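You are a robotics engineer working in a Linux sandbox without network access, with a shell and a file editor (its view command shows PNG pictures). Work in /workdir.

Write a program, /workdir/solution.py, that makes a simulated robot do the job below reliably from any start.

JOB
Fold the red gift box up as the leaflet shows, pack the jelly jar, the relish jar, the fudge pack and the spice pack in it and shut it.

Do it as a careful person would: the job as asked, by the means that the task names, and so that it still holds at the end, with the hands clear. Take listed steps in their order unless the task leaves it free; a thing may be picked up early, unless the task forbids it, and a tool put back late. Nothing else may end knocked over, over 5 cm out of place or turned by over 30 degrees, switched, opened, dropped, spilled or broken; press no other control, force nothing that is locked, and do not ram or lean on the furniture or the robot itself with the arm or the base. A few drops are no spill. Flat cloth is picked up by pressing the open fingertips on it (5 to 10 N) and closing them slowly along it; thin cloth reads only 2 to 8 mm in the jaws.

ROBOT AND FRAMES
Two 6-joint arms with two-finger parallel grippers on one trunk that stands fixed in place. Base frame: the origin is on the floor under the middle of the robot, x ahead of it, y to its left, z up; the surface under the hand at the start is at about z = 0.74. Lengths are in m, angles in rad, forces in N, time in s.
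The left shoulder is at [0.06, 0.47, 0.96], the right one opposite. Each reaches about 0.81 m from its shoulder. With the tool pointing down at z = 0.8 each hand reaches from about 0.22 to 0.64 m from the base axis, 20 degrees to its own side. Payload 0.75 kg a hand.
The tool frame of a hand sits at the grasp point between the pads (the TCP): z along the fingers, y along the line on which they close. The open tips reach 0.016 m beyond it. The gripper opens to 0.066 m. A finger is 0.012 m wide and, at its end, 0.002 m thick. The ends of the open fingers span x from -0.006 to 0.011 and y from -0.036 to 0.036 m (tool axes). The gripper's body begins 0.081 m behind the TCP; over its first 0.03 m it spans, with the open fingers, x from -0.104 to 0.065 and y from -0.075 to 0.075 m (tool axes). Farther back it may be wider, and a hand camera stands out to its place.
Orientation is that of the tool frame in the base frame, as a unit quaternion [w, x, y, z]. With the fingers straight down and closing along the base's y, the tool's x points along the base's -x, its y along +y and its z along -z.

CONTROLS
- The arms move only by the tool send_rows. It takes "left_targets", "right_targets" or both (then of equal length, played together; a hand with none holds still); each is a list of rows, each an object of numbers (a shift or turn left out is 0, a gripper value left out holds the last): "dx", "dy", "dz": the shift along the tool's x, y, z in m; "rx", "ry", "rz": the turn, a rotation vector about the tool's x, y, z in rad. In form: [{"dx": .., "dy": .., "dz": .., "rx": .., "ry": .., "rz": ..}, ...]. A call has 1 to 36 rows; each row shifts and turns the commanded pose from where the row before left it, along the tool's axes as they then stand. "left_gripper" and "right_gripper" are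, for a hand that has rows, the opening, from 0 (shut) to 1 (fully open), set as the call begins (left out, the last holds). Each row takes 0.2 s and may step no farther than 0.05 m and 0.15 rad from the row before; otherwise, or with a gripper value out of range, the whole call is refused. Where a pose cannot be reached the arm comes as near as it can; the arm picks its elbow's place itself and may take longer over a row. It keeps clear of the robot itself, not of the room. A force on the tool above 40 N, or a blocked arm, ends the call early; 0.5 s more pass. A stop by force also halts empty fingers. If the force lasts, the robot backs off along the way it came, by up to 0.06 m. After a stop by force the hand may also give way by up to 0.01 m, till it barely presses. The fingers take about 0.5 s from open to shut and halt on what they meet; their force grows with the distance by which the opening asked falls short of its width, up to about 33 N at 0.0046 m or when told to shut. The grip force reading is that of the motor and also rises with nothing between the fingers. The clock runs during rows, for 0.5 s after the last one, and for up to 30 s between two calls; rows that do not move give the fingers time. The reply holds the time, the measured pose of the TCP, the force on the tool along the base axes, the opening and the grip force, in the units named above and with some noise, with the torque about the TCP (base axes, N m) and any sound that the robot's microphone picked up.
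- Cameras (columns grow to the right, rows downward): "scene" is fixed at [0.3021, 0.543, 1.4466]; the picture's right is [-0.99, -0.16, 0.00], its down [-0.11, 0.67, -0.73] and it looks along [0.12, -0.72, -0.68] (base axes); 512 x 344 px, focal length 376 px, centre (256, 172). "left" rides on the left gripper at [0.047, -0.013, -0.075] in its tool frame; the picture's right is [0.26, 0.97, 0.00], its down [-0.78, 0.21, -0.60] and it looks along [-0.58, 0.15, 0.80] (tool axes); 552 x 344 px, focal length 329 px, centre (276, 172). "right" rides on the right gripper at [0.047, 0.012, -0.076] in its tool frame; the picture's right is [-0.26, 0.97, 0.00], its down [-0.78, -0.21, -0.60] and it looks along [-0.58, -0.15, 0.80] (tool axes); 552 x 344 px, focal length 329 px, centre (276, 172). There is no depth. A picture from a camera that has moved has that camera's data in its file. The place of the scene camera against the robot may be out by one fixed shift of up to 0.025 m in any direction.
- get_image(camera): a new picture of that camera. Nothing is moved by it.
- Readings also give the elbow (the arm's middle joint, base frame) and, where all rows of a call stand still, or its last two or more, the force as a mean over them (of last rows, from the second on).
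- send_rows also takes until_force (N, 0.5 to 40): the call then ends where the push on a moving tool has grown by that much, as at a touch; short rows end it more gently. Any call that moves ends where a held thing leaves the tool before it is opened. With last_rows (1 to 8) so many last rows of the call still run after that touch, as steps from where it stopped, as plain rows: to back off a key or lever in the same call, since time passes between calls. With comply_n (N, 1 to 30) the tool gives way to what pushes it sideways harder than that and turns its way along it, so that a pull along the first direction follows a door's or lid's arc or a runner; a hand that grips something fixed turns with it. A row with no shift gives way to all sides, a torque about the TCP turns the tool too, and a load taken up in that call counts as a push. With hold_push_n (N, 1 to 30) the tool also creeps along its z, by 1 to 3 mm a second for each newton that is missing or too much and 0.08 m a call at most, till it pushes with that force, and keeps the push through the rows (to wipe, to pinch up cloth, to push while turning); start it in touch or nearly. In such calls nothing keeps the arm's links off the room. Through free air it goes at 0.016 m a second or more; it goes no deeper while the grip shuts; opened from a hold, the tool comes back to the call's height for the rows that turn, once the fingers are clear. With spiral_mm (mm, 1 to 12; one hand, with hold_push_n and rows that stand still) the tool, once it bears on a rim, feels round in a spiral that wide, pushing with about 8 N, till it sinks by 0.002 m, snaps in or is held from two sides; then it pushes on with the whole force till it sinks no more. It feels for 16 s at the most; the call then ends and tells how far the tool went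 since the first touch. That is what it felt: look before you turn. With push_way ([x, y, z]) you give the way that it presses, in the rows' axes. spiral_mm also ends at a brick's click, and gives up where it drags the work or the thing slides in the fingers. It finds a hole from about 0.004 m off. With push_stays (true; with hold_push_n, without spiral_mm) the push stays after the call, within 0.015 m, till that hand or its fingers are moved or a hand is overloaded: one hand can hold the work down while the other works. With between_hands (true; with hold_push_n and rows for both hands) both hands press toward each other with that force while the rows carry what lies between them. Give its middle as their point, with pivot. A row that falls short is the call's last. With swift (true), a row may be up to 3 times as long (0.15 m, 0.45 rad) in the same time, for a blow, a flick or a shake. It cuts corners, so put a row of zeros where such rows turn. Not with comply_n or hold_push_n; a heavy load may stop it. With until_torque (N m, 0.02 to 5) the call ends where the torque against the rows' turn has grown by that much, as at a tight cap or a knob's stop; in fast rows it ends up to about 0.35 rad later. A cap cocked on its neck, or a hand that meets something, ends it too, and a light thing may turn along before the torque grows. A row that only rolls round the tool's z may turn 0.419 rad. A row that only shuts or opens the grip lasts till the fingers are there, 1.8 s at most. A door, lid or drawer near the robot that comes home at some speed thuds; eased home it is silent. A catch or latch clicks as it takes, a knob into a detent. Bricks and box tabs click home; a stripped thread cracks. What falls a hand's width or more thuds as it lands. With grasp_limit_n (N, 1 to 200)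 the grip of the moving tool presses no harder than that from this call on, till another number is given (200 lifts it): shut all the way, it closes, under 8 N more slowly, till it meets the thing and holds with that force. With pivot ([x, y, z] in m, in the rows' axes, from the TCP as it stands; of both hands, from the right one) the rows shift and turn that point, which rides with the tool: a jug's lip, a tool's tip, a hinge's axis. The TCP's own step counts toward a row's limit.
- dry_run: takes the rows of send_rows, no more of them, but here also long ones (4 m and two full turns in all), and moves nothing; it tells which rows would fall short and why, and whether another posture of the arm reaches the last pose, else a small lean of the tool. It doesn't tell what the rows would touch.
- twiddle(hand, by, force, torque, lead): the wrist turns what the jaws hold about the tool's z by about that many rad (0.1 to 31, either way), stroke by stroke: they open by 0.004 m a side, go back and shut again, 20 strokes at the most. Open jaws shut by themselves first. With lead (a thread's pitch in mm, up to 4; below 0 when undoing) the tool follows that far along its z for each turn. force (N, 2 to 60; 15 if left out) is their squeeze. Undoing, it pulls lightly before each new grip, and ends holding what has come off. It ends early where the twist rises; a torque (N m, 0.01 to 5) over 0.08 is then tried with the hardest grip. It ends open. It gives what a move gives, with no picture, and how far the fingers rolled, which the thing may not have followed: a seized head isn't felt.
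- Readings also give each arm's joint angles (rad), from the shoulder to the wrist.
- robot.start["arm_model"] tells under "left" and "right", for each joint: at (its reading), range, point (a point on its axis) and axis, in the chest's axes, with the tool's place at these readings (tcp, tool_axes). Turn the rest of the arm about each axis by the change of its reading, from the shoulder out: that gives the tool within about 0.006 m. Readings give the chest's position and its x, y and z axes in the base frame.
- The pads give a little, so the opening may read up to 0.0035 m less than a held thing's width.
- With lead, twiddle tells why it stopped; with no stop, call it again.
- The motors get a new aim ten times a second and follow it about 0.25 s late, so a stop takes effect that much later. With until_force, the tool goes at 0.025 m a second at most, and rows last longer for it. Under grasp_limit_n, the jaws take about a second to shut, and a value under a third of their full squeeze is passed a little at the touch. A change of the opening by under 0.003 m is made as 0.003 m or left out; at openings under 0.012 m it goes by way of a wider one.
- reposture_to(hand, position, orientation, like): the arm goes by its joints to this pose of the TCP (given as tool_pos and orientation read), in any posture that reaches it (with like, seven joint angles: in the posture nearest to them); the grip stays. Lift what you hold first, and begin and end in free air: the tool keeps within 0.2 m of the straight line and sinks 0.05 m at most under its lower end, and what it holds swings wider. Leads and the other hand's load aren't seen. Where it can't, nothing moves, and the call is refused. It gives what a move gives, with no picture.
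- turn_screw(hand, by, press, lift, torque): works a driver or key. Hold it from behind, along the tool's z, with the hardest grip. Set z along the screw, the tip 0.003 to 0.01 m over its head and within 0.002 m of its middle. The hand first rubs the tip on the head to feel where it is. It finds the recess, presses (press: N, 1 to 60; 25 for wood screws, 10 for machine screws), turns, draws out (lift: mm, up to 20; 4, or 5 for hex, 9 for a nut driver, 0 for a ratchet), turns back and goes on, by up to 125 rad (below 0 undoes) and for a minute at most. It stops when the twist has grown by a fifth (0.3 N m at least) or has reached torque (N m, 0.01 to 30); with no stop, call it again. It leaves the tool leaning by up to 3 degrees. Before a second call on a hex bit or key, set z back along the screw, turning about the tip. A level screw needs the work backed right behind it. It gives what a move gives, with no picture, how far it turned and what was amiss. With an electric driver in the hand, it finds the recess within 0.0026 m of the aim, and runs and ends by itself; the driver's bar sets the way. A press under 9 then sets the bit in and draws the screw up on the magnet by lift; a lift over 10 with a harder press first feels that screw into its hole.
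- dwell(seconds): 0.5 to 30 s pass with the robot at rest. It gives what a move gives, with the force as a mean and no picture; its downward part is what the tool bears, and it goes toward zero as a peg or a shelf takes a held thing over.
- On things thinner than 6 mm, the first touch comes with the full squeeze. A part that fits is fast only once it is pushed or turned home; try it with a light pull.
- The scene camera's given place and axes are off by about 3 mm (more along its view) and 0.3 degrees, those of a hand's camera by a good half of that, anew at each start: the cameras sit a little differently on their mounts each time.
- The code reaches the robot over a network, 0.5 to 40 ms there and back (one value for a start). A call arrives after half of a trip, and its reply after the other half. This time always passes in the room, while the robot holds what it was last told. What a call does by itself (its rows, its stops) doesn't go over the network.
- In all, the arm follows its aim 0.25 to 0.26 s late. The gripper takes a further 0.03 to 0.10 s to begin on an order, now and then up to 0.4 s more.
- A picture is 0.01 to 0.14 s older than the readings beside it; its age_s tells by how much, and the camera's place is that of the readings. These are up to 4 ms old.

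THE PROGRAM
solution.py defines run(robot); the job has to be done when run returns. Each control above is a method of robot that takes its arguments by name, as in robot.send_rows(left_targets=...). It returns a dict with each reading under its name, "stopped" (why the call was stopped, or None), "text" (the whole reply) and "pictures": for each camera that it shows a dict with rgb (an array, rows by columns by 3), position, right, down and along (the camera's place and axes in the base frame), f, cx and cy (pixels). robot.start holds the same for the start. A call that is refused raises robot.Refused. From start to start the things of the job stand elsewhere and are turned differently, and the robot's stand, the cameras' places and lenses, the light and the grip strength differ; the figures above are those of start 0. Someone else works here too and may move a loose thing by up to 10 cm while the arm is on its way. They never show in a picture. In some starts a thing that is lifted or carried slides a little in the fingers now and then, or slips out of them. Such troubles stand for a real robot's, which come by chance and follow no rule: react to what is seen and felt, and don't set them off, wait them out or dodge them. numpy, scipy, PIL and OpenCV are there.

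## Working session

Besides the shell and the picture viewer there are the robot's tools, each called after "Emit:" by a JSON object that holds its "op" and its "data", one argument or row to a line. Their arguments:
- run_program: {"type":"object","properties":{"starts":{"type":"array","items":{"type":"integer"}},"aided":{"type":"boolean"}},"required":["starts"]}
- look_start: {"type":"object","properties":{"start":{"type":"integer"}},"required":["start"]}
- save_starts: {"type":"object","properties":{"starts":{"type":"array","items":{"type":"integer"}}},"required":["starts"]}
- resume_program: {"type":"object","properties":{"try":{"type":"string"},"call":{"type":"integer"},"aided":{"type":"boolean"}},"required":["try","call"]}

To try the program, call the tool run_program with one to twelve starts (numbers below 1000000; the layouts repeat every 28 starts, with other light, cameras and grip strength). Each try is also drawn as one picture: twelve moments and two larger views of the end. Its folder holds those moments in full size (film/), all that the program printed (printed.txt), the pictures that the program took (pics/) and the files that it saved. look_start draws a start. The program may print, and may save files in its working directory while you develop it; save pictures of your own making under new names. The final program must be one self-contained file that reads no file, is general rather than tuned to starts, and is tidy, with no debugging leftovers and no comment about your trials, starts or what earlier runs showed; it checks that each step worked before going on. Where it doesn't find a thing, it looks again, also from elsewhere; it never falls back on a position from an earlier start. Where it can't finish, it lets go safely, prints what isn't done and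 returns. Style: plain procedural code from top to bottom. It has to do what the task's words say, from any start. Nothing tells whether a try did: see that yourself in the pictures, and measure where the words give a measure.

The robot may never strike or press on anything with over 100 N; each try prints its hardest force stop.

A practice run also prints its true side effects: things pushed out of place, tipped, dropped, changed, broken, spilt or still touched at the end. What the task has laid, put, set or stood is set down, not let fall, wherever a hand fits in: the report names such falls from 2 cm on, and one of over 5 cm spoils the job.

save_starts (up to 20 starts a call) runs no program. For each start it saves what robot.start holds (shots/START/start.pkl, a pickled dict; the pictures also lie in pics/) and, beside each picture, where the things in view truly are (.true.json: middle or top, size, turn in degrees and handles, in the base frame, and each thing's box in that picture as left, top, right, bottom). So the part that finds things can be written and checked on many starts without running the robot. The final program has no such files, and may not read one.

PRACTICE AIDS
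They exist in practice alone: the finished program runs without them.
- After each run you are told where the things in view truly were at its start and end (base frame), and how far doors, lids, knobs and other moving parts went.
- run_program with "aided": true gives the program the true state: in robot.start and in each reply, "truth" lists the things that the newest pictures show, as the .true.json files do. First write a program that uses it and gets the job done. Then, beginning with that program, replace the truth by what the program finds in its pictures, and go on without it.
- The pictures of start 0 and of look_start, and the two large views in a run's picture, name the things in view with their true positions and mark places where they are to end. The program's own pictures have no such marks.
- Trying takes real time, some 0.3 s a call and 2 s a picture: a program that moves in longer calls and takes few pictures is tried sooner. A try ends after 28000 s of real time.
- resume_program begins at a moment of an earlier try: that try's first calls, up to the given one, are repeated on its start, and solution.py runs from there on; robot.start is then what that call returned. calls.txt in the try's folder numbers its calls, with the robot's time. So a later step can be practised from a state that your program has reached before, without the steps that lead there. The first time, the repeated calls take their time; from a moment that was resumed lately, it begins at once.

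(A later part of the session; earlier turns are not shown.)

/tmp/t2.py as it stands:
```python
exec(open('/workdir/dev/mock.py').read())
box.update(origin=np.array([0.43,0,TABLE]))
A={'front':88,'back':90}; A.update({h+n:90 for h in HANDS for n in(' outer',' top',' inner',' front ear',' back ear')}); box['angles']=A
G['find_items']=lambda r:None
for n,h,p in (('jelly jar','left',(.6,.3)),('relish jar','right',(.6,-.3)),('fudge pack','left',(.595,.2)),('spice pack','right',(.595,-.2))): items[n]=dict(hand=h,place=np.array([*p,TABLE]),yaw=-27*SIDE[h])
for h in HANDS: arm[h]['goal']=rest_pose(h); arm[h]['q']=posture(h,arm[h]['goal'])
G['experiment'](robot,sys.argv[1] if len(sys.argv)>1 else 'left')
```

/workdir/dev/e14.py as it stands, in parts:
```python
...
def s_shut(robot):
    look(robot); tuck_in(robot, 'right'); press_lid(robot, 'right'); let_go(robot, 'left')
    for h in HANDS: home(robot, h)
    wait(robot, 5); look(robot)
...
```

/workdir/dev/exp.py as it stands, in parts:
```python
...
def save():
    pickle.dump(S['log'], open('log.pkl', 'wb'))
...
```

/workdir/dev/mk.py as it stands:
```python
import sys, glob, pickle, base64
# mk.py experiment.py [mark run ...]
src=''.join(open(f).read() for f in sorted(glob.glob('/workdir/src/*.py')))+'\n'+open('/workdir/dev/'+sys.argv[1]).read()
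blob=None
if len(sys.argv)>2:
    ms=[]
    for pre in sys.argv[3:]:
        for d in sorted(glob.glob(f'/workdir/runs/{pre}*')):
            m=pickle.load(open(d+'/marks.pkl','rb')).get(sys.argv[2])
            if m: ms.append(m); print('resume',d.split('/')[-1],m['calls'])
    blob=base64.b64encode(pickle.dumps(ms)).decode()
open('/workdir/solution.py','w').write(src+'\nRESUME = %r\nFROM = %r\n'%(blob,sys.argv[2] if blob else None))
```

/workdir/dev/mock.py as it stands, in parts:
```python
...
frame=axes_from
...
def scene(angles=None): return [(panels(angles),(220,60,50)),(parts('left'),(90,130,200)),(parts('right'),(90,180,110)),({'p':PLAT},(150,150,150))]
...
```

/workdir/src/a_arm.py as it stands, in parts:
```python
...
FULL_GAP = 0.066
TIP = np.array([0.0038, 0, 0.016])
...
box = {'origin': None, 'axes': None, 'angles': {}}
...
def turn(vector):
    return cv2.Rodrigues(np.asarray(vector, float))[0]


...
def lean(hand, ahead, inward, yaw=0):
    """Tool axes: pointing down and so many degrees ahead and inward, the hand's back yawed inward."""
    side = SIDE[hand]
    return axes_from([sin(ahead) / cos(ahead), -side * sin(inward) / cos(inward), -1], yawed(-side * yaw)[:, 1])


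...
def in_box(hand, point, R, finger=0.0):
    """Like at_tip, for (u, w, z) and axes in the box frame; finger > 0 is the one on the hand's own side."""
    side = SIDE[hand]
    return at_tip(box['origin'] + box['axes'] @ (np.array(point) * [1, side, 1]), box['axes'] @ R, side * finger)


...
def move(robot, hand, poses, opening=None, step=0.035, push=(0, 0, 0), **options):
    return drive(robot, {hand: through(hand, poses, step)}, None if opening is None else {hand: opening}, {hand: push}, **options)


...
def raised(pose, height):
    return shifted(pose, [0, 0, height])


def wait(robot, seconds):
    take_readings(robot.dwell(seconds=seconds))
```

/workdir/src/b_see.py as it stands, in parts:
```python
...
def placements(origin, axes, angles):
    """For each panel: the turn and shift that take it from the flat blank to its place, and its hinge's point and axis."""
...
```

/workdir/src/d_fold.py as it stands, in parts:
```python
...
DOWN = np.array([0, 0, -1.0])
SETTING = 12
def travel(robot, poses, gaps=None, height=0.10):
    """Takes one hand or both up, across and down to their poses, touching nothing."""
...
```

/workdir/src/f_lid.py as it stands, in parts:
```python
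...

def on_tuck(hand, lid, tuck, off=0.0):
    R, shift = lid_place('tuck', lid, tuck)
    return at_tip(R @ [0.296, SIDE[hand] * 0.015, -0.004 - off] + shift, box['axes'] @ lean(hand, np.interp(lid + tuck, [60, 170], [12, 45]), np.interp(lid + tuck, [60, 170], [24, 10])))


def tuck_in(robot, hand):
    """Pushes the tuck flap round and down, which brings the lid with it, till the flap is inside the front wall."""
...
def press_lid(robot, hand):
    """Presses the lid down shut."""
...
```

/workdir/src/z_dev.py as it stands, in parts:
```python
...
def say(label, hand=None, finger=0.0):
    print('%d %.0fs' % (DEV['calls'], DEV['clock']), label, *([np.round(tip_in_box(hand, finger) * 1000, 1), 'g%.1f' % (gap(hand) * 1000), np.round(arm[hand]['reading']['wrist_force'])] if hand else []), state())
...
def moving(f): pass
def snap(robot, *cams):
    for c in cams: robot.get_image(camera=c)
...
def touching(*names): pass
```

Emit:
{"op": "resume_program", "data": {
  "try": "037_start3",
  "call": 378,
  "aided": true
}}

```text
start 3: the program ran to its end; ended at 778 s after 43 calls; force stops 0; side effects: none; picture: runs/038_start3/film.png
truly, at the start (base frame, m): red gift box middle [0.305, -0.045, 0.741], turned -96.0 degrees; jelly jar middle [0.422, 0.243, 0.76], turned 3.0 degrees; red gift box inside top [0.309, -0.046, 0.743], turned -96.0 degrees; relish jar middle [0.455, -0.271, 0.76], turned 12.0 degrees; fudge pack middle [0.574, 0.194, 0.75], turned 5.0 degrees; spice pack middle [0.546, -0.253, 0.75], turned -39.0 degrees; red gift box right outer wall middle [0.291, -0.176, 0.741], turned to 0.0 degrees (shut 90.0, open 0.0); red gift box right back ear middle [0.386, -0.179, 0.741], turned to 0.0 degrees (shut 90.0, open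 0.0); red gift box right wall top middle [0.287, -0.211, 0.741], turned to 0.0 degrees (shut 90.0, open 0.0); red gift box back wall middle [0.401, -0.056, 0.741], turned to -0.0 degrees (shut 90.0, open 0.0); red gift box right inner wall middle [0.283, -0.246, 0.741], turned to 0.0 degrees (shut 90.0, open 0.0); red gift box left wall top middle [0.323, 0.121, 0.741], turned to 0.0 degrees (shut 90.0, open 0.0); red gift box left inner wall middle [0.327, 0.156, 0.741], turned to 0.0 degrees (shut 90.0, open 0.0); red gift box left outer wall middle [0.319, 0.085, 0.741], turned to 0.0 degrees (shut 90.0, open 0.0); red gift box right front ear middle [0.197, -0.158, 0.741], turned to -0.0 degrees (shut 90.0, open 0.0); red gift box front wall middle [0.209, -0.035, 0.741], turned to 0.0 degrees (shut 90.0, open 0.0)
truly, at the end (base frame, m): red gift box middle [0.426, -0.001, 0.741], turned -89.0 degrees; jelly jar middle [0.464, 0.033, 0.763], turned 15.0 degrees; relish jar middle [0.457, -0.036, 0.763], turned 9.0 degrees; fudge pack middle [0.411, 0.032, 0.753], turned 1.0 degrees; spice pack middle [0.405, -0.035, 0.753], turned 1.0 degrees; red gift box left lid wing middle [0.446, 0.087, 0.859], turned to 86.5 degrees (shut 90.0, open 0.0); red gift box right lid wing middle [0.45, -0.09, 0.859], turned to 86.2 degrees (shut 90.0, open 0.0); red gift box right wall top middle [0.428, -0.097, 0.807], turned to 80.7 degrees (shut 90.0, open 0.0); red gift box left wall top middle [0.424, 0.094, 0.807], turned to 79.6 degrees (shut 90.0, open 0.0); red gift box right front ear middle [0.393, -0.097, 0.773], turned to 89.6 degrees (shut 90.0, open 0.0); red gift box right outer wall middle [0.428, -0.1, 0.774], turned to 89.6 degrees (shut 90.0, open 0.0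); red gift box left outer wall middle [0.424, 0.097, 0.774], turned to 89.7 degrees (shut 90.0, open 0.0); red gift box right inner wall middle [0.428, -0.093, 0.776], turned to 98.6 degrees (shut 90.0, open 0.0); red gift box left inner wall middle [0.424, 0.09, 0.776], turned to 99.6 degrees (shut 90.0, open 0.0); red gift box left back ear middle [0.46, 0.094, 0.773], turned to 89.6 degrees (shut 90.0, open 0.0); red gift box right back ear middle [0.464, -0.096, 0.773], turned to 89.6 degrees (shut 90.0, open 0.0)
truly, parts that move: red gift box right outer wall turns from 90 (shut) to 0 (open) degrees: 0 at the start, 0 to 90.4 on the way, 89.6 at the end; red gift box right back ear turns from 90 (shut) to 0 (open) degrees: 0 at the start, 0 to 90 on the way, 89.6 at the end; red gift box right wall top turns from 90 (shut) to 0 (open) degrees: 0 at the start, 0 to 96.8 on the way, 80.7 at the end; red gift box back wall turns from 90 (shut) to 0 (open) degrees: -0 at the start, -0 to 91.2 on the way, 89.2 at the end; red gift box right inner wall turns from 90 (shut) to 0 (open) degrees: 0 at the start, 0 to 110 on the way, 98.6 at the end; red gift box left wall top turns from 90 (shut) to 0 (open) degrees: 0 at the start, -3.7 to 88.5 on the way, 79.6 at the end; red gift box left inner wall turns from 90 (shut) to 0 (open) degrees: 0 at the start, 0 to 111 on the way, 99.6 at the end; red gift box left outer wall turns from 90 (shut) to 0 (open) degrees: 0 at the start, 0 to 90.4 on the way, 89.7 at the end
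381 709s   holds [-20.6  97.3  67.3] g49.3 [-4.  3. 19.] lid=-2 tuck=3 lw=86 rw=86 | 424 -1 741 y1 t0
384 719s   bent [ 40.2  60.5 190.5] g2.0 [-5. -4.  4.] lid=-5 tuck=96 lw=86 rw=86 | 425 -1 742 y1 t0
388 723s   let go [  7.3 115.6 226.2] g40.0 [ 8.  6. -6.] tuck=56 lw=86 rw=86 | 425 -1 741 y1 t0
388 723s == creased tuck=56 lw=86 rw=86 | 425 -1 741 y1 t0
393 730s   at 15 68 [ -5.4  18.5 196.6] g29.9 [13. 15.  1.] lid=16 tuck=67 lw=86 rw=86 | 425 -1 741 y1 t0
395 732s   at 32 82 [-39.7  18.4 160.5] g29.9 [-1. -2.  5.] lid=34 tuck=78 lw=88 rw=87 | 425 -1 741 y1 t0
397 734s   at 46 98 [-56.4  15.3 124.1] g30.1 [-2. -1.  7.] lid=49 tuck=91 lw=89 rw=88 | 425 -1 741 y1 t0
399 735s   at 55 112 [-57.7  13.4  96.7] g29.9 [-3. -7.  5.] lid=50 tuck=106 lw=89 rw=88 | 426 -1 741 y1 t0
401 736s   at 62 112 [-53.9  16.2  82.4] g29.9 [-0.  1.  4.] lid=25 tuck=58 lw=87 rw=86 | 426 -1 741 y1 t0
403 738s   at 66 109 [-56.1  17.7  75.5] g29.9 [0. 2. 5.] lid=25 tuck=58 lw=87 rw=86 | 426 -1 741 y1 t0
405 739s   off [-87.5  15.8  82.3] g29.9 [ 5. 12. -8.] lid=25 tuck=58 lw=87 rw=86 | 426 -1 741 y1 t0
408 745s   down [-44.    9.8  69.4] g49.9 [-0.  0.  7.] lid=21 tuck=86 lw=86 rw=86 | 426 -1 741 y1 t0
411 759s   pressed [-52.5  13.8  55. ] g49.7 [-1. -2.  6.] lid=26 tuck=96 lw=86 rw=86 | 426 -1 741 y1 t0
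413 761s   off [-45.7  10.1 113.4] g49.9 [ 1.  2. -8.] lid=20 tuck=52 lw=86 rw=86 | 426 -1 741 y1 t0
421 778s == shut lid=19? tuck=50 lw=86 rw=86 | 426 -1 741 y1 t0
```

```bash
cd /workdir; python3 - <<'E'
import glob
from PIL import Image
fs=[f for f in sorted(glob.glob('runs/038_start3/pics/*scene.png'))]
print([f.split('/')[-1] for f in fs])
fs=fs[-11:-5]
o=Image.new('RGB',(1500,900))
for i,f in enumerate(fs): o.paste(Image.open(f).crop((140,50,340,230)).resize((500,450),Image.LANCZOS).point(lambda v:int(255*(v/255)**.7)),(500*(i%3),450*(i//3)))
o.save('v/a.png')
E
```

```text
['427_scene.png', '432_scene.png', '436_scene.png', '437_scene.png', '441_scene.png', '443_scene.png', '445_scene.png', '447_scene.png', '449_scene.png', '451_scene.png', '453_scene.png', '459_scene.png', '461_scene.png', '469_scene.png']
```

View /workdir/v/a.png

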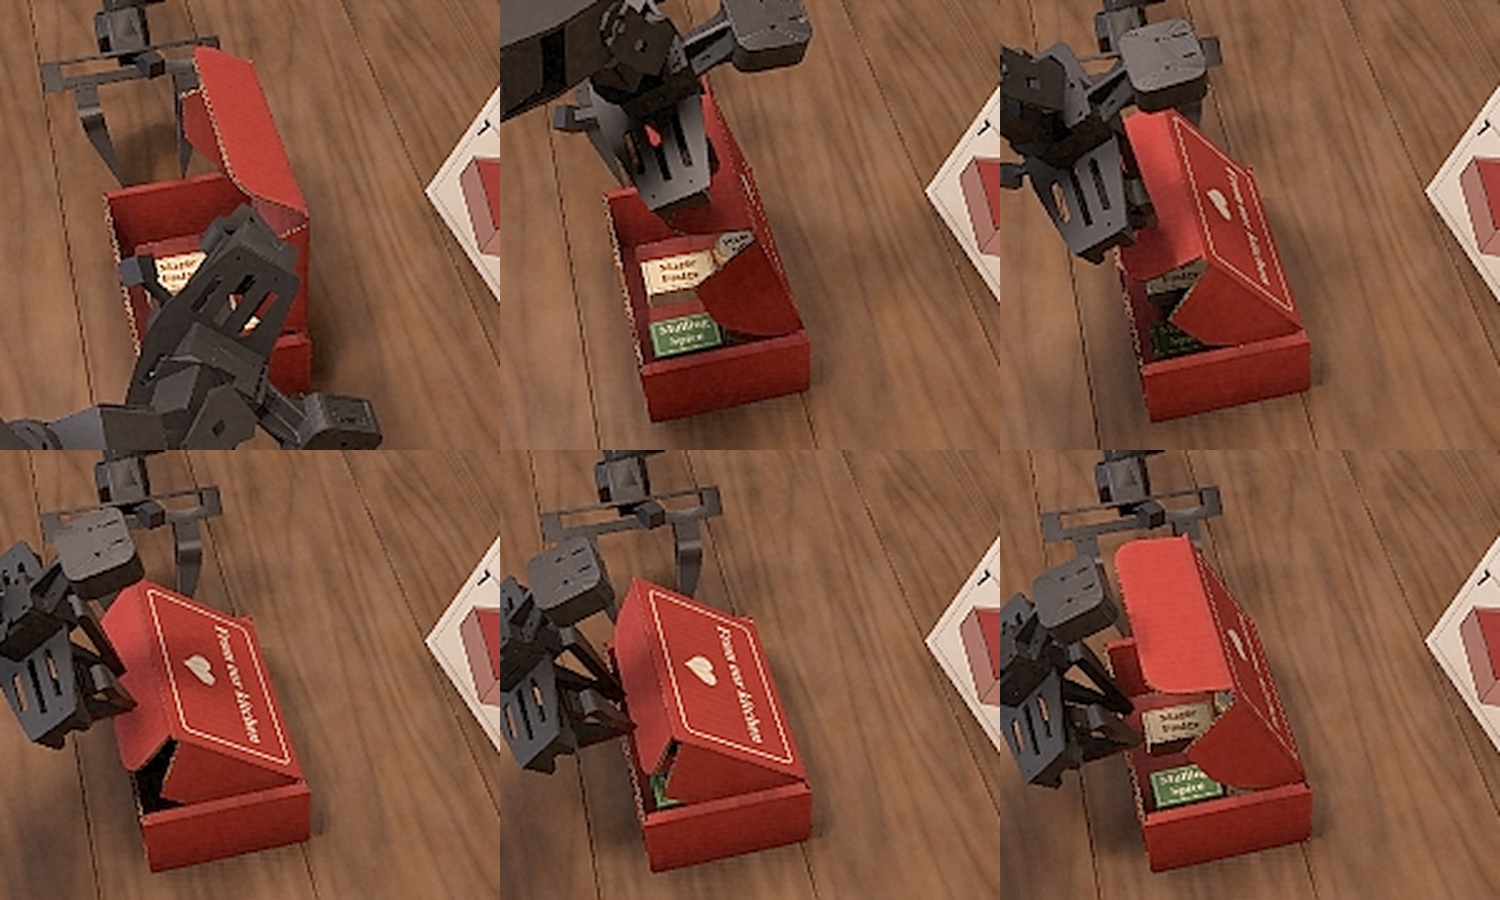

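```bash
cd /workdir; python3 - <<'E'
s=open('src/f_lid.py').read()
i=s.index("def on_tuck(")
s=s[:i]+'''def lid_point(name, u, lid, tuck=0):
    """A point of the outer face of the lid or the tuck flap, in the box frame."""
    R, shift = placements(np.zeros(3), np.eye(3), {'back': 90, 'lid': lid, 'tuck': tuck})[name][:2]
    return R @ [u, 0, 0] + shift


def fork(hand, near, ahead, inward, opening):
    """The pose with the fingers closing along u and the near fingertip at a point."""
    R = turn([0, np.radians(-ahead), 0]) @ lean(hand, 0, inward, -90)
    return in_box(hand, near, R, opening / 2)


def over_corner(hand, lid, tuck, opening=0.055):
    """The pose with the near fingertip on the tuck flap and the far one on the lid, or above it."""
    near = lid_point('tuck', 0.295, lid, tuck)
    far = min((lid_point('lid', u, lid) for u in np.arange(0.17, 0.24, 0.0005)), key=lambda p: abs(np.linalg.norm(p - near) - opening))
    ahead = max(10, np.degrees(np.arctan2(far[2] - near[2], far[0] - near[0])))
    return fork(hand, near, ahead, np.interp(lid, [0, 55], [24, 12]), opening)


def shut_lid(robot, hand):
    """One finger pushes the tuck flap round and in behind the front wall, the other presses the lid down."""
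    path = np.array([(0, 56), (15, 68), (32, 82), (46, 98), (54, 112), (60, 112), (66, 109)])
    touching('tuck', 'lid')
    travel(robot, {hand: raised(over_corner(hand, *path[0]), 0.025)}, {hand: 0.055}, 0.26)
    for a, b in zip(path, path[1:]):
        moving(lambda s: dict(box['angles'], lid=a[0] + s * (b[0] - a[0]), tuck=a[1] + s * (b[1] - a[1])))
        move(robot, hand, [over_corner(hand, *(a + (b - a) * s)) for s in (0.25, 0.5, 0.75, 1)], step=0.01)
        snap(robot, 'scene'); say('  at %d %d' % tuple(b), hand, 0.0275)

    def on_lid(angle):
        return fork(hand, lid_point('lid', 0.202, angle) - [FULL_GAP, 0, 0], 0, 12, FULL_GAP)
    box['angles'].update(lid=66, tuck=103)
    move(robot, hand, [on_lid(66)] * 2, FULL_GAP, 0.005)
    snap(robot, 'scene'); say('  opened', hand, 0.033)
    moving(lambda s: dict(box['angles'], lid=66 + 24 * s, tuck=103 - 13 * s))
    move(robot, hand, [on_lid(angle) for angle in np.linspace(70, 90, 6)], step=0.01)
    box['angles'].update(lid=90, tuck=90)
    say('  down', hand, -0.033)
    move(robot, hand, [on_lid(90)] * 3, push=DOWN * 8)
    wait(robot, SETTING)
    snap(robot, 'scene'); say('  pressed', hand, -0.033)
    move(robot, hand, [raised(on_lid(90), 0.06)], step=0.01)
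    snap(robot, 'scene'); say('  off', hand)
'''
open('src/f_lid.py','w').write(s)
s=open('dev/e14.py').read()
s=s.replace("tuck_in(robot, 'right'); press_lid(robot, 'right')","shut_lid(robot, 'right')")
open('dev/e14.py','w').write(s)
E
python3 dev/mk.py e14.py; python3 /tmp/t2.py packed | tail -22 | cut -c1-150; python3 - <<'E'
exec(open('/workdir/dev/mock.py').read())
p,R=over_corner('right',60,112); print(p+R@(TIP+[0,0.0275,0]),p+R@(TIP-[0,0.0275,0]),lid_point('tuck',.295,60,112)+box['origin'])
E
python3 dev/mk.py e14.py wings 037_start3
```

```text
72s   let go
75s wings
82s   holds
   ? 15 rows right f+/tuck 0@0; right f-/tuck 0@5; right f-/right wing 3@14
92s   bent
   ? 5 rows right f+/tuck 0@2; right f-/tuck 0@0
   ? 2 rows right f+/tuck 0@0; right f-/tuck 0@0
96s   let go
96s creased
103s   at 15 68
105s   at 32 82
106s   at 46 98
108s   at 54 112
109s   at 60 112
110s   at 66 109
112s   opened
113s   down
127s   pressed
128s   off
   ? 2 rows left f+/left front ear 3@0; left f+/left outer 0@0; left f+/left top 0@0; left f+/left inner 4@0; left f-/left outer 0@0; left f-/left top
   ? 4 rows left f+/left front ear 3@0; left f+/left outer 0@0; left f+/left top 0@0; left f+/left inner 4@0; left f-/left outer 0@0; left f-/left top
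146s shut
[0.2814 0.     0.8443] [0.2288 0.     0.828 ] [0.2288 0.     0.828 ]
resume 037_start3 378
```

Emit:
{"op": "resume_program", "data": {
  "try": "037_start3",
  "call": 378,
  "aided": true
}}

```text
start 3: the program ran to its end; ended at 777 s after 40 calls; force stops 0; side effects: none; picture: runs/039_start3/film.png
truly, at the start (base frame, m): red gift box middle [0.305, -0.045, 0.741], turned -96.0 degrees; jelly jar middle [0.422, 0.243, 0.76], turned 3.0 degrees; red gift box inside top [0.309, -0.046, 0.743], turned -96.0 degrees; relish jar middle [0.455, -0.271, 0.76], turned 12.0 degrees; fudge pack middle [0.574, 0.194, 0.75], turned 5.0 degrees; spice pack middle [0.546, -0.253, 0.75], turned -39.0 degrees; red gift box right outer wall middle [0.291, -0.176, 0.741], turned to 0.0 degrees (shut 90.0, open 0.0); red gift box right back ear middle [0.386, -0.179, 0.741], turned to 0.0 degrees (shut 90.0, open 0.0); red gift box right wall top middle [0.287, -0.211, 0.741], turned to 0.0 degrees (shut 90.0, open 0.0); red gift box back wall middle [0.401, -0.056, 0.741], turned to -0.0 degrees (shut 90.0, open 0.0); red gift box right inner wall middle [0.283, -0.246, 0.741], turned to 0.0 degrees (shut 90.0, open 0.0); red gift box left wall top middle [0.323, 0.121, 0.741], turned to 0.0 degrees (shut 90.0, open 0.0); red gift box left inner wall middle [0.327, 0.156, 0.741], turned to 0.0 degrees (shut 90.0, open 0.0); red gift box left outer wall middle [0.319, 0.085, 0.741], turned to 0.0 degrees (shut 90.0, open 0.0); red gift box right front ear middle [0.197, -0.158, 0.741], turned to -0.0 degrees (shut 90.0, open 0.0); red gift box front wall middle [0.209, -0.035, 0.741], turned to 0.0 degrees (shut 90.0, open 0.0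)
truly, at the end (base frame, m): red gift box middle [0.426, -0.001, 0.741], turned -89.0 degrees; jelly jar middle [0.463, 0.033, 0.763], turned 15.0 degrees; red gift box inside top [0.43, -0.001, 0.743], turned -89.0 degrees; fudge pack middle [0.41, 0.032, 0.753], turned 1.0 degrees; spice pack middle [0.404, -0.035, 0.753], turned 1.0 degrees; red gift box right lid wing middle [0.423, -0.089, 0.819], turned to 88.3 degrees (shut 90.0, open 0.0); red gift box right wall top middle [0.428, -0.096, 0.807], turned to 80.7 degrees (shut 90.0, open 0.0); red gift box left lid wing middle [0.42, 0.086, 0.819], turned to 88.3 degrees (shut 90.0, open 0.0); red gift box right outer wall middle [0.428, -0.1, 0.774], turned to 89.7 degrees (shut 90.0, open 0.0); red gift box right inner wall middle [0.428, -0.093, 0.776], turned to 98.6 degrees (shut 90.0, open 0.0); red gift box left inner wall middle [0.424, 0.09, 0.776], turned to 99.5 degrees (shut 90.0, open 0.0); red gift box tuck flap middle [0.355, -0.003, 0.861], turned to 52.8 degrees (shut 90.0, open 0.0); red gift box front wall middle [0.362, -0.003, 0.774], turned to 90.7 degrees (shut 90.0, open 0.0); red gift box lid middle [0.435, -0.001, 0.839], turned to 57.3 degrees (shut 90.0, open 0.0); red gift box back wall middle [0.489, 0.0, 0.774], turned to 91.1 degrees (shut 90.0, open 0.0)
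truly, parts that move: red gift box right outer wall turns from 90 (shut) to 0 (open) degrees: 0 at the start, 0 to 89.7 on the way, 89.7 at the end; red gift box right back ear turns from 90 (shut) to 0 (open) degrees: 0 at the start, 0 to 0 on the way, 0 at the end; red gift box right wall top turns from 90 (shut) to 0 (open) degrees: 0 at the start, 0 to 80.7 on the way, 80.7 at the end; red gift box back wall turns from 90 (shut) to 0 (open) degrees: -0 at the start, -0 to 91.2 on the way, 91.1 at the end; red gift box right inner wall turns from 90 (shut) to 0 (open) degrees: 0 at the start, 0 to 98.6 on the way, 98.6 at the end; red gift box left wall top turns from 90 (shut) to 0 (open) degrees: 0 at the start, 0 to 79.8 on the way, 79.7 at the end; red gift box left inner wall turns from 90 (shut) to 0 (open) degrees: 0 at the start, 0 to 99.5 on the way, 99.5 at the end; red gift box left outer wall turns from 90 (shut) to 0 (open) degrees: 0 at the start, 0 to 0 on the way, 0 at the end
381 709s   holds [-20.7  97.2  67.2] g49.3 [ 1.  0. 19.] lid=-2 tuck=2 lw=86 rw=86 | 424 -1 742 y1 t0
384 719s   bent [ 40.1  60.9 190.7] g2.0 [-9. -6.  5.] lid=-5 tuck=96 lw=86 rw=86 | 425 -1 742 y1 t0
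388 723s   let go [  7.5 114.9 226.7] g40.0 [ 9.  6. -6.] tuck=55 lw=86 rw=86 | 425 -1 741 y1 t0
388 723s == creased tuck=55 lw=86 rw=86 | 425 -1 741 y1 t0
393 730s   at 15 68 [ -5.8  -0.1 193.2] g54.7 [15. 16.  2.] lid=12 tuck=72 lw=86 rw=86 | 425 -1 741 y1 t0
395 733s   at 32 82 [-36.9   0.1 156.3] g54.9 [5. 6. 4.] lid=30 tuck=86 lw=87 rw=86 | 425 -1 741 y1 t0
397 734s   at 46 98 [-51.1  -2.6 122.1] g55.1 [-0.  0.  8.] lid=43 tuck=98 lw=88 rw=88 | 425 -1 741 y1 t0
399 736s   at 54 112 [-50.1  -3.2 102.2] g55.4 [-2. -3.  8.] lid=52 tuck=108 lw=88 rw=88 | 426 -1 741 y1 t0
401 737s   at 60 112 [-51.4  -3.4  87.7] g55.4 [ 8. 14. -2.] lid=59 tuck=112 lw=88 rw=88 | 426 -1 741 y1 t0
403 738s   at 66 109 [-55.1  -3.5  76.5] g55.1 [ 6. 11. -1.] lid=64 tuck=110 lw=89 rw=88 | 426 -1 741 y1 t0
405 740s   opened [-65.1  -4.1 100.7] g66.1 [ -9. -10.   2.] lid=60 tuck=85 lw=89 rw=88 | 426 -1 741 y1 t0
406 742s   down [-7.2 -4.1 72.3] g65.7 [-1. -1.  9.] lid=85 tuck=60 lw=89 rw=89 | 426 -1 741 y1 t0
409 755s   pressed [-7.3 -3.8 69.8] g66.1 [ 2.  3. 13.] lid=87 tuck=47 lw=89 rw=89 | 426 -1 741 y1 t0
411 757s   off [-41.5  -1.5 122.6] g66.1 [ 2.  2. -8.] lid=57 tuck=53 lw=88 rw=88 | 426 -1 741 y1 t0
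418 777s == shut lid=57 tuck=53 lw=88 rw=88 | 426 -1 741 y1 t0
```

```bash
cd /workdir; ls; wc -l src/*.py dev/e14.py; cat src/a_arm.py
```

```text
dev
pics
runs
shots
solution.py
src
start0
v
  255 src/a_arm.py
  254 src/b_see.py
  309 src/d_fold.py
  102 src/e_items.py
  105 src/f_lid.py
   76 src/z_dev.py
   40 dev/e14.py
 1141 total
"""Folds the roll-end gift box, packs two jars and two packs in it and shuts it.

Box frame: the origin is under the middle of the floor, u points to the lid, v to the left, z up.
Moves for one hand are written with w, the distance toward that hand's own side, so they serve both.
"""
import cv2
import numpy as np
from scipy.spatial.transform import Rotation

HANDS = ('left', 'right')
SIDE = {'left': 1, 'right': -1}
OTHER = {'left': 'right', 'right': 'left'}
TABLE = 0.74
JOINTS = [0, 1, 3, 4, 5, 6]
FRICTION_LAG = np.array([2.8, 12, 0, 6, 2.8, 3, 3.3]) / 1000
STIFFNESS = np.array([70, 315, 300, 60, 115, 30])
FULL_GAP = 0.066
TIP = np.array([0.0038, 0, 0.016])

arm = {'left': {}, 'right': {}}
sounds = []
box = {'origin': None, 'axes': None, 'angles': {}}


class Stuck(Exception):
    """A step could not be done."""


# ---------------------------------------------------------------- geometry

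def turn(vector):
    return cv2.Rodrigues(np.asarray(vector, float))[0]


def turn_between(R0, R1):
    return Rotation.from_matrix(R0.T @ R1).as_rotvec()


def unit(vector):
    return np.asarray(vector, float) / np.linalg.norm(vector)


def axes_from(z, y):
    z = unit(z)
    y = unit(y - z * np.dot(y, z))
    return np.column_stack([np.cross(y, z), y, z])


def yawed(degrees):
    return turn([0, 0, np.radians(degrees)])


def sin(degrees):
    return np.sin(np.radians(degrees))


def cos(degrees):
    return np.cos(np.radians(degrees))


def lean(hand, ahead, inward, yaw=0):
    """Tool axes: pointing down and so many degrees ahead and inward, the hand's back yawed inward."""
    side = SIDE[hand]
    return axes_from([sin(ahead) / cos(ahead), -side * sin(inward) / cos(inward), -1], yawed(-side * yaw)[:, 1])


def at_tip(point, R, finger=0.0):
    """Tool pose that puts the fingertip lying `finger` along the tool's y at a point."""
    return np.asarray(point, float) - R @ (TIP + [0, finger, 0]), R


def in_box(hand, point, R, finger=0.0):
    """Like at_tip, for (u, w, z) and axes in the box frame; finger > 0 is the one on the hand's own side."""
    side = SIDE[hand]
    return at_tip(box['origin'] + box['axes'] @ (np.array(point) * [1, side, 1]), box['axes'] @ R, side * finger)


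# ---------------------------------------------------------------- arms

def forward(hand, q):
    """Tool position and axes, and a point and the direction of each joint's axis."""
    model = arm[hand]['model']
    R, shift, points, axes = np.eye(3), arm[hand]['chest'], [], []
    for j in JOINTS:
        axis, point = unit(model['axis'][j]), np.array(model['point'][j])
        points.append(R @ point + shift)
        axes.append(R @ axis)
        step = turn(axis * (q[j] - model['at'][j]))
        R, shift = R @ step, shift + R @ (point - step @ point)
    return R @ model['tcp'] + shift, R @ arm[hand]['tool_axes'], np.array(points), np.array(axes)


def inverse(hand, pose, q):
    """Joint angles near q for a tool pose, and the distance by which they miss it."""
    q = np.array(q, float)
    low, high = np.array(arm[hand]['model']['range']).T
    for _ in range(60):
        p, R, points, axes = forward(hand, q)
        miss = np.r_[pose[0] - p, 0.2 * R @ turn_between(R, pose[1])]
        if np.linalg.norm(miss) < 2e-5:
            break
        J = np.hstack([np.cross(axes, p - points), 0.2 * axes]).T
        step = J.T @ np.linalg.solve(J @ J.T + 1e-5 * np.eye(6), miss)
        q[JOINTS] += step * min(1, 0.3 / np.abs(step).max())
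        q = np.clip(q, low + 0.03 * (high > low), high - 0.03 * (high > low))
    return q, np.linalg.norm(miss)


def posture(hand, pose):
    """Joint angles for a pose with the elbow up and the wrist bent down; None if there are none."""
    for roll in (0.0, 1.8, -1.8):
        q, miss = inverse(hand, pose, [0.7, 0.4, 0, 1.3, 0, 1.2, roll])
        if miss < 0.001 and q[5] > 0 and abs(q[4]) < 2.3:
            return q
    return None


def read_pose(hand):
    reading = arm[hand]['reading']
    return np.array(reading['tool_pos']), Rotation.from_quat(np.roll(reading['orientation'], -1)).as_matrix()


def true_pose(hand):
    """The read pose, corrected by the joint offsets found with the hand's camera."""
    q = np.array(arm[hand]['reading']['joint angles'])
    p, R = forward(hand, q + arm[hand]['offsets'])[:2]
    return read_pose(hand)[0] + p - forward(hand, q)[0], R


def tip_in_box(hand, finger=0.0):
    p, R = true_pose(hand)
    side = SIDE[hand]
    return box['axes'].T @ (p + R @ (TIP + [0, side * finger, 0]) - box['origin']) * [1, side, 1]


def gap(hand):
    return arm[hand]['reading']['finger_gap']


def take_readings(reply):
    sounds.extend(['click'] * reply.get('text', '').count('click'))
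    for hand in HANDS:
        for name in ('tool_pos', 'orientation', 'joint angles', 'finger_gap', 'wrist_force'):
            if f'{hand}_{name}' in reply:
                arm[hand]['reading'][name] = reply[f'{hand}_{name}']


def anchor(hand):
    """Takes the hand's next rows from where it is read to be; for a hand that touches nothing."""
    state = arm[hand]
    q = inverse(hand, read_pose(hand), state['reading']['joint angles'])[0]
    state.update(q=q + state['offsets'], aim=q + state['offsets'], push=np.zeros(3),
                 command=forward(hand, q + FRICTION_LAG * state['way'])[:2])


def restart_from_reading(hand):
    arm[hand].update(way=np.zeros(7), goal=true_pose(hand))
    anchor(hand)


def set_up(robot):
    for hand in HANDS:
        model = robot.start['arm_model'][hand]
        arm[hand].update(model=model, chest=np.array(robot.start['chest position']), reading={}, offsets=np.zeros(7),
                         tool_axes=Rotation.from_matrix(np.array(model['tool_axes']).T).as_matrix(), mount=np.zeros(6))
    take_readings(robot.start)
    for hand in HANDS:
        restart_from_reading(hand)


def line(start, end, step=0.035):
    rotation = turn_between(start[1], end[1])
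    count = int(np.ceil(max(np.linalg.norm(end[0] - start[0]) / step, np.linalg.norm(rotation) / 0.12, 1)))
    return [(start[0] + (end[0] - start[0]) * s, start[1] @ turn(rotation * s)) for s in np.arange(1, count + 1) / count]


def through(hand, poses, step=0.035, start=None):
    """Rows of poses along straight lines through the given ones."""
    rows = [start or arm[hand]['goal']]
    for pose in poses:
        rows += line(rows[-1], pose, step)
    return rows[1:]


def swing(hand, pose, start=None):
    """Rows of poses along a straight line, the wrist turning the way that its joints allow."""
    start = start or arm[hand]['goal']
    q0, q1 = inverse(hand, start, arm[hand]['q'])[0], posture(hand, pose)
    if q1 is None:
        raise Stuck(f'the {hand} hand cannot reach {np.round(pose[0], 2)}')
    shares = np.linspace(0, 1, 61)
    fine = [(start[0] + (pose[0] - start[0]) * s, forward(hand, q0 + (q1 - q0) * s)[1]) for s in shares]
    cost = np.cumsum([0] + [max(np.linalg.norm(b[0] - a[0]) / 0.04, np.linalg.norm(turn_between(a[1], b[1])) / 0.12, 1e-6)
                            for a, b in zip(fine, fine[1:])])
    marks = np.interp(np.linspace(0, cost[-1], int(np.ceil(cost[-1])) + 1)[1:-1], cost, shares)
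    return [(start[0] + (pose[0] - start[0]) * s, forward(hand, q0 + (q1 - q0) * s)[1]) for s in marks] + [pose]


def rows_for(hand, poses, pushes):
    """Rows for true poses: the joint offsets are taken out, and the joints' friction and give under the push are led."""
    state, rows = arm[hand], []
    for pose, push in zip(poses, pushes):
        q = inverse(hand, pose, state['q'])[0]
        points, axes = forward(hand, q)[2:]
        aim = q.copy()
        aim[JOINTS] += np.cross(axes, pose[0] + pose[1] @ TIP - points) @ push / STIFFNESS
        state['way'] = np.clip(state['way'] + (aim - state['aim']) / 0.0015, -1, 1)
        p0, R0 = state['command']
        p, R = forward(hand, aim - state['offsets'] + FRICTION_LAG * state['way'])[:2]
        shift, rotation = R0.T @ (p - p0), turn_between(R0, R)
        share = min(1, 0.0495 / (np.linalg.norm(shift) + 1e-9), 0.149 / (np.linalg.norm(rotation) + 1e-9))
        rows.append(dict(zip(('dx', 'dy', 'dz', 'rx', 'ry', 'rz'), (share * np.r_[shift, rotation]).tolist())))
        state.update(q=q, aim=aim, goal=pose, push=push, command=(p0 + R0 @ shift * share, R0 @ turn(rotation * share)))
    return rows


def drive(robot, paths, gaps=None, pushes=None, **options):
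    """Plays rows of poses for one hand or both, with the given finger gaps. True unless it was stopped.
    A hand's push is the force that it is to exert: one for each row, or one that it takes up over the first three."""
    count = max(len(poses) for poses in paths.values())
    forces = {}
    for hand in paths:
        push, held = np.array((pushes or {}).get(hand, (0, 0, 0)), float), arm[hand]['push']
        forces[hand] = list(push) if push.ndim == 2 else [held + (push - held) * share for share in np.linspace(0, 1, min(count, 3) + 1)[1:]]
    for first in range(0, count, 36):
        call, part = dict(options), slice(first, min(count, first + 36))
        for hand, poses in paths.items():
            call[hand + '_targets'] = rows_for(hand, (poses + poses[-1:] * count)[part], (forces[hand] + forces[hand][-1:] * count)[part])
            if gaps and hand in gaps and first == 0:
                call[hand + '_gripper'] = float(np.clip(gaps[hand] / FULL_GAP, 0, 1))
        reply = robot.send_rows(**call)
        take_readings(reply)
        if reply['stopped'] or 'reach' in reply['text']:
            for hand in paths:
                restart_from_reading(hand)
            if reply['stopped']:
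                return False
    return True


def move(robot, hand, poses, opening=None, step=0.035, push=(0, 0, 0), **options):
    return drive(robot, {hand: through(hand, poses, step)}, None if opening is None else {hand: opening}, {hand: push}, **options)


def shifted(pose, shift):
    return pose[0] + shift, pose[1]


def raised(pose, height):
    return shifted(pose, [0, 0, height])


def wait(robot, seconds):
    take_readings(robot.dwell(seconds=seconds))
```

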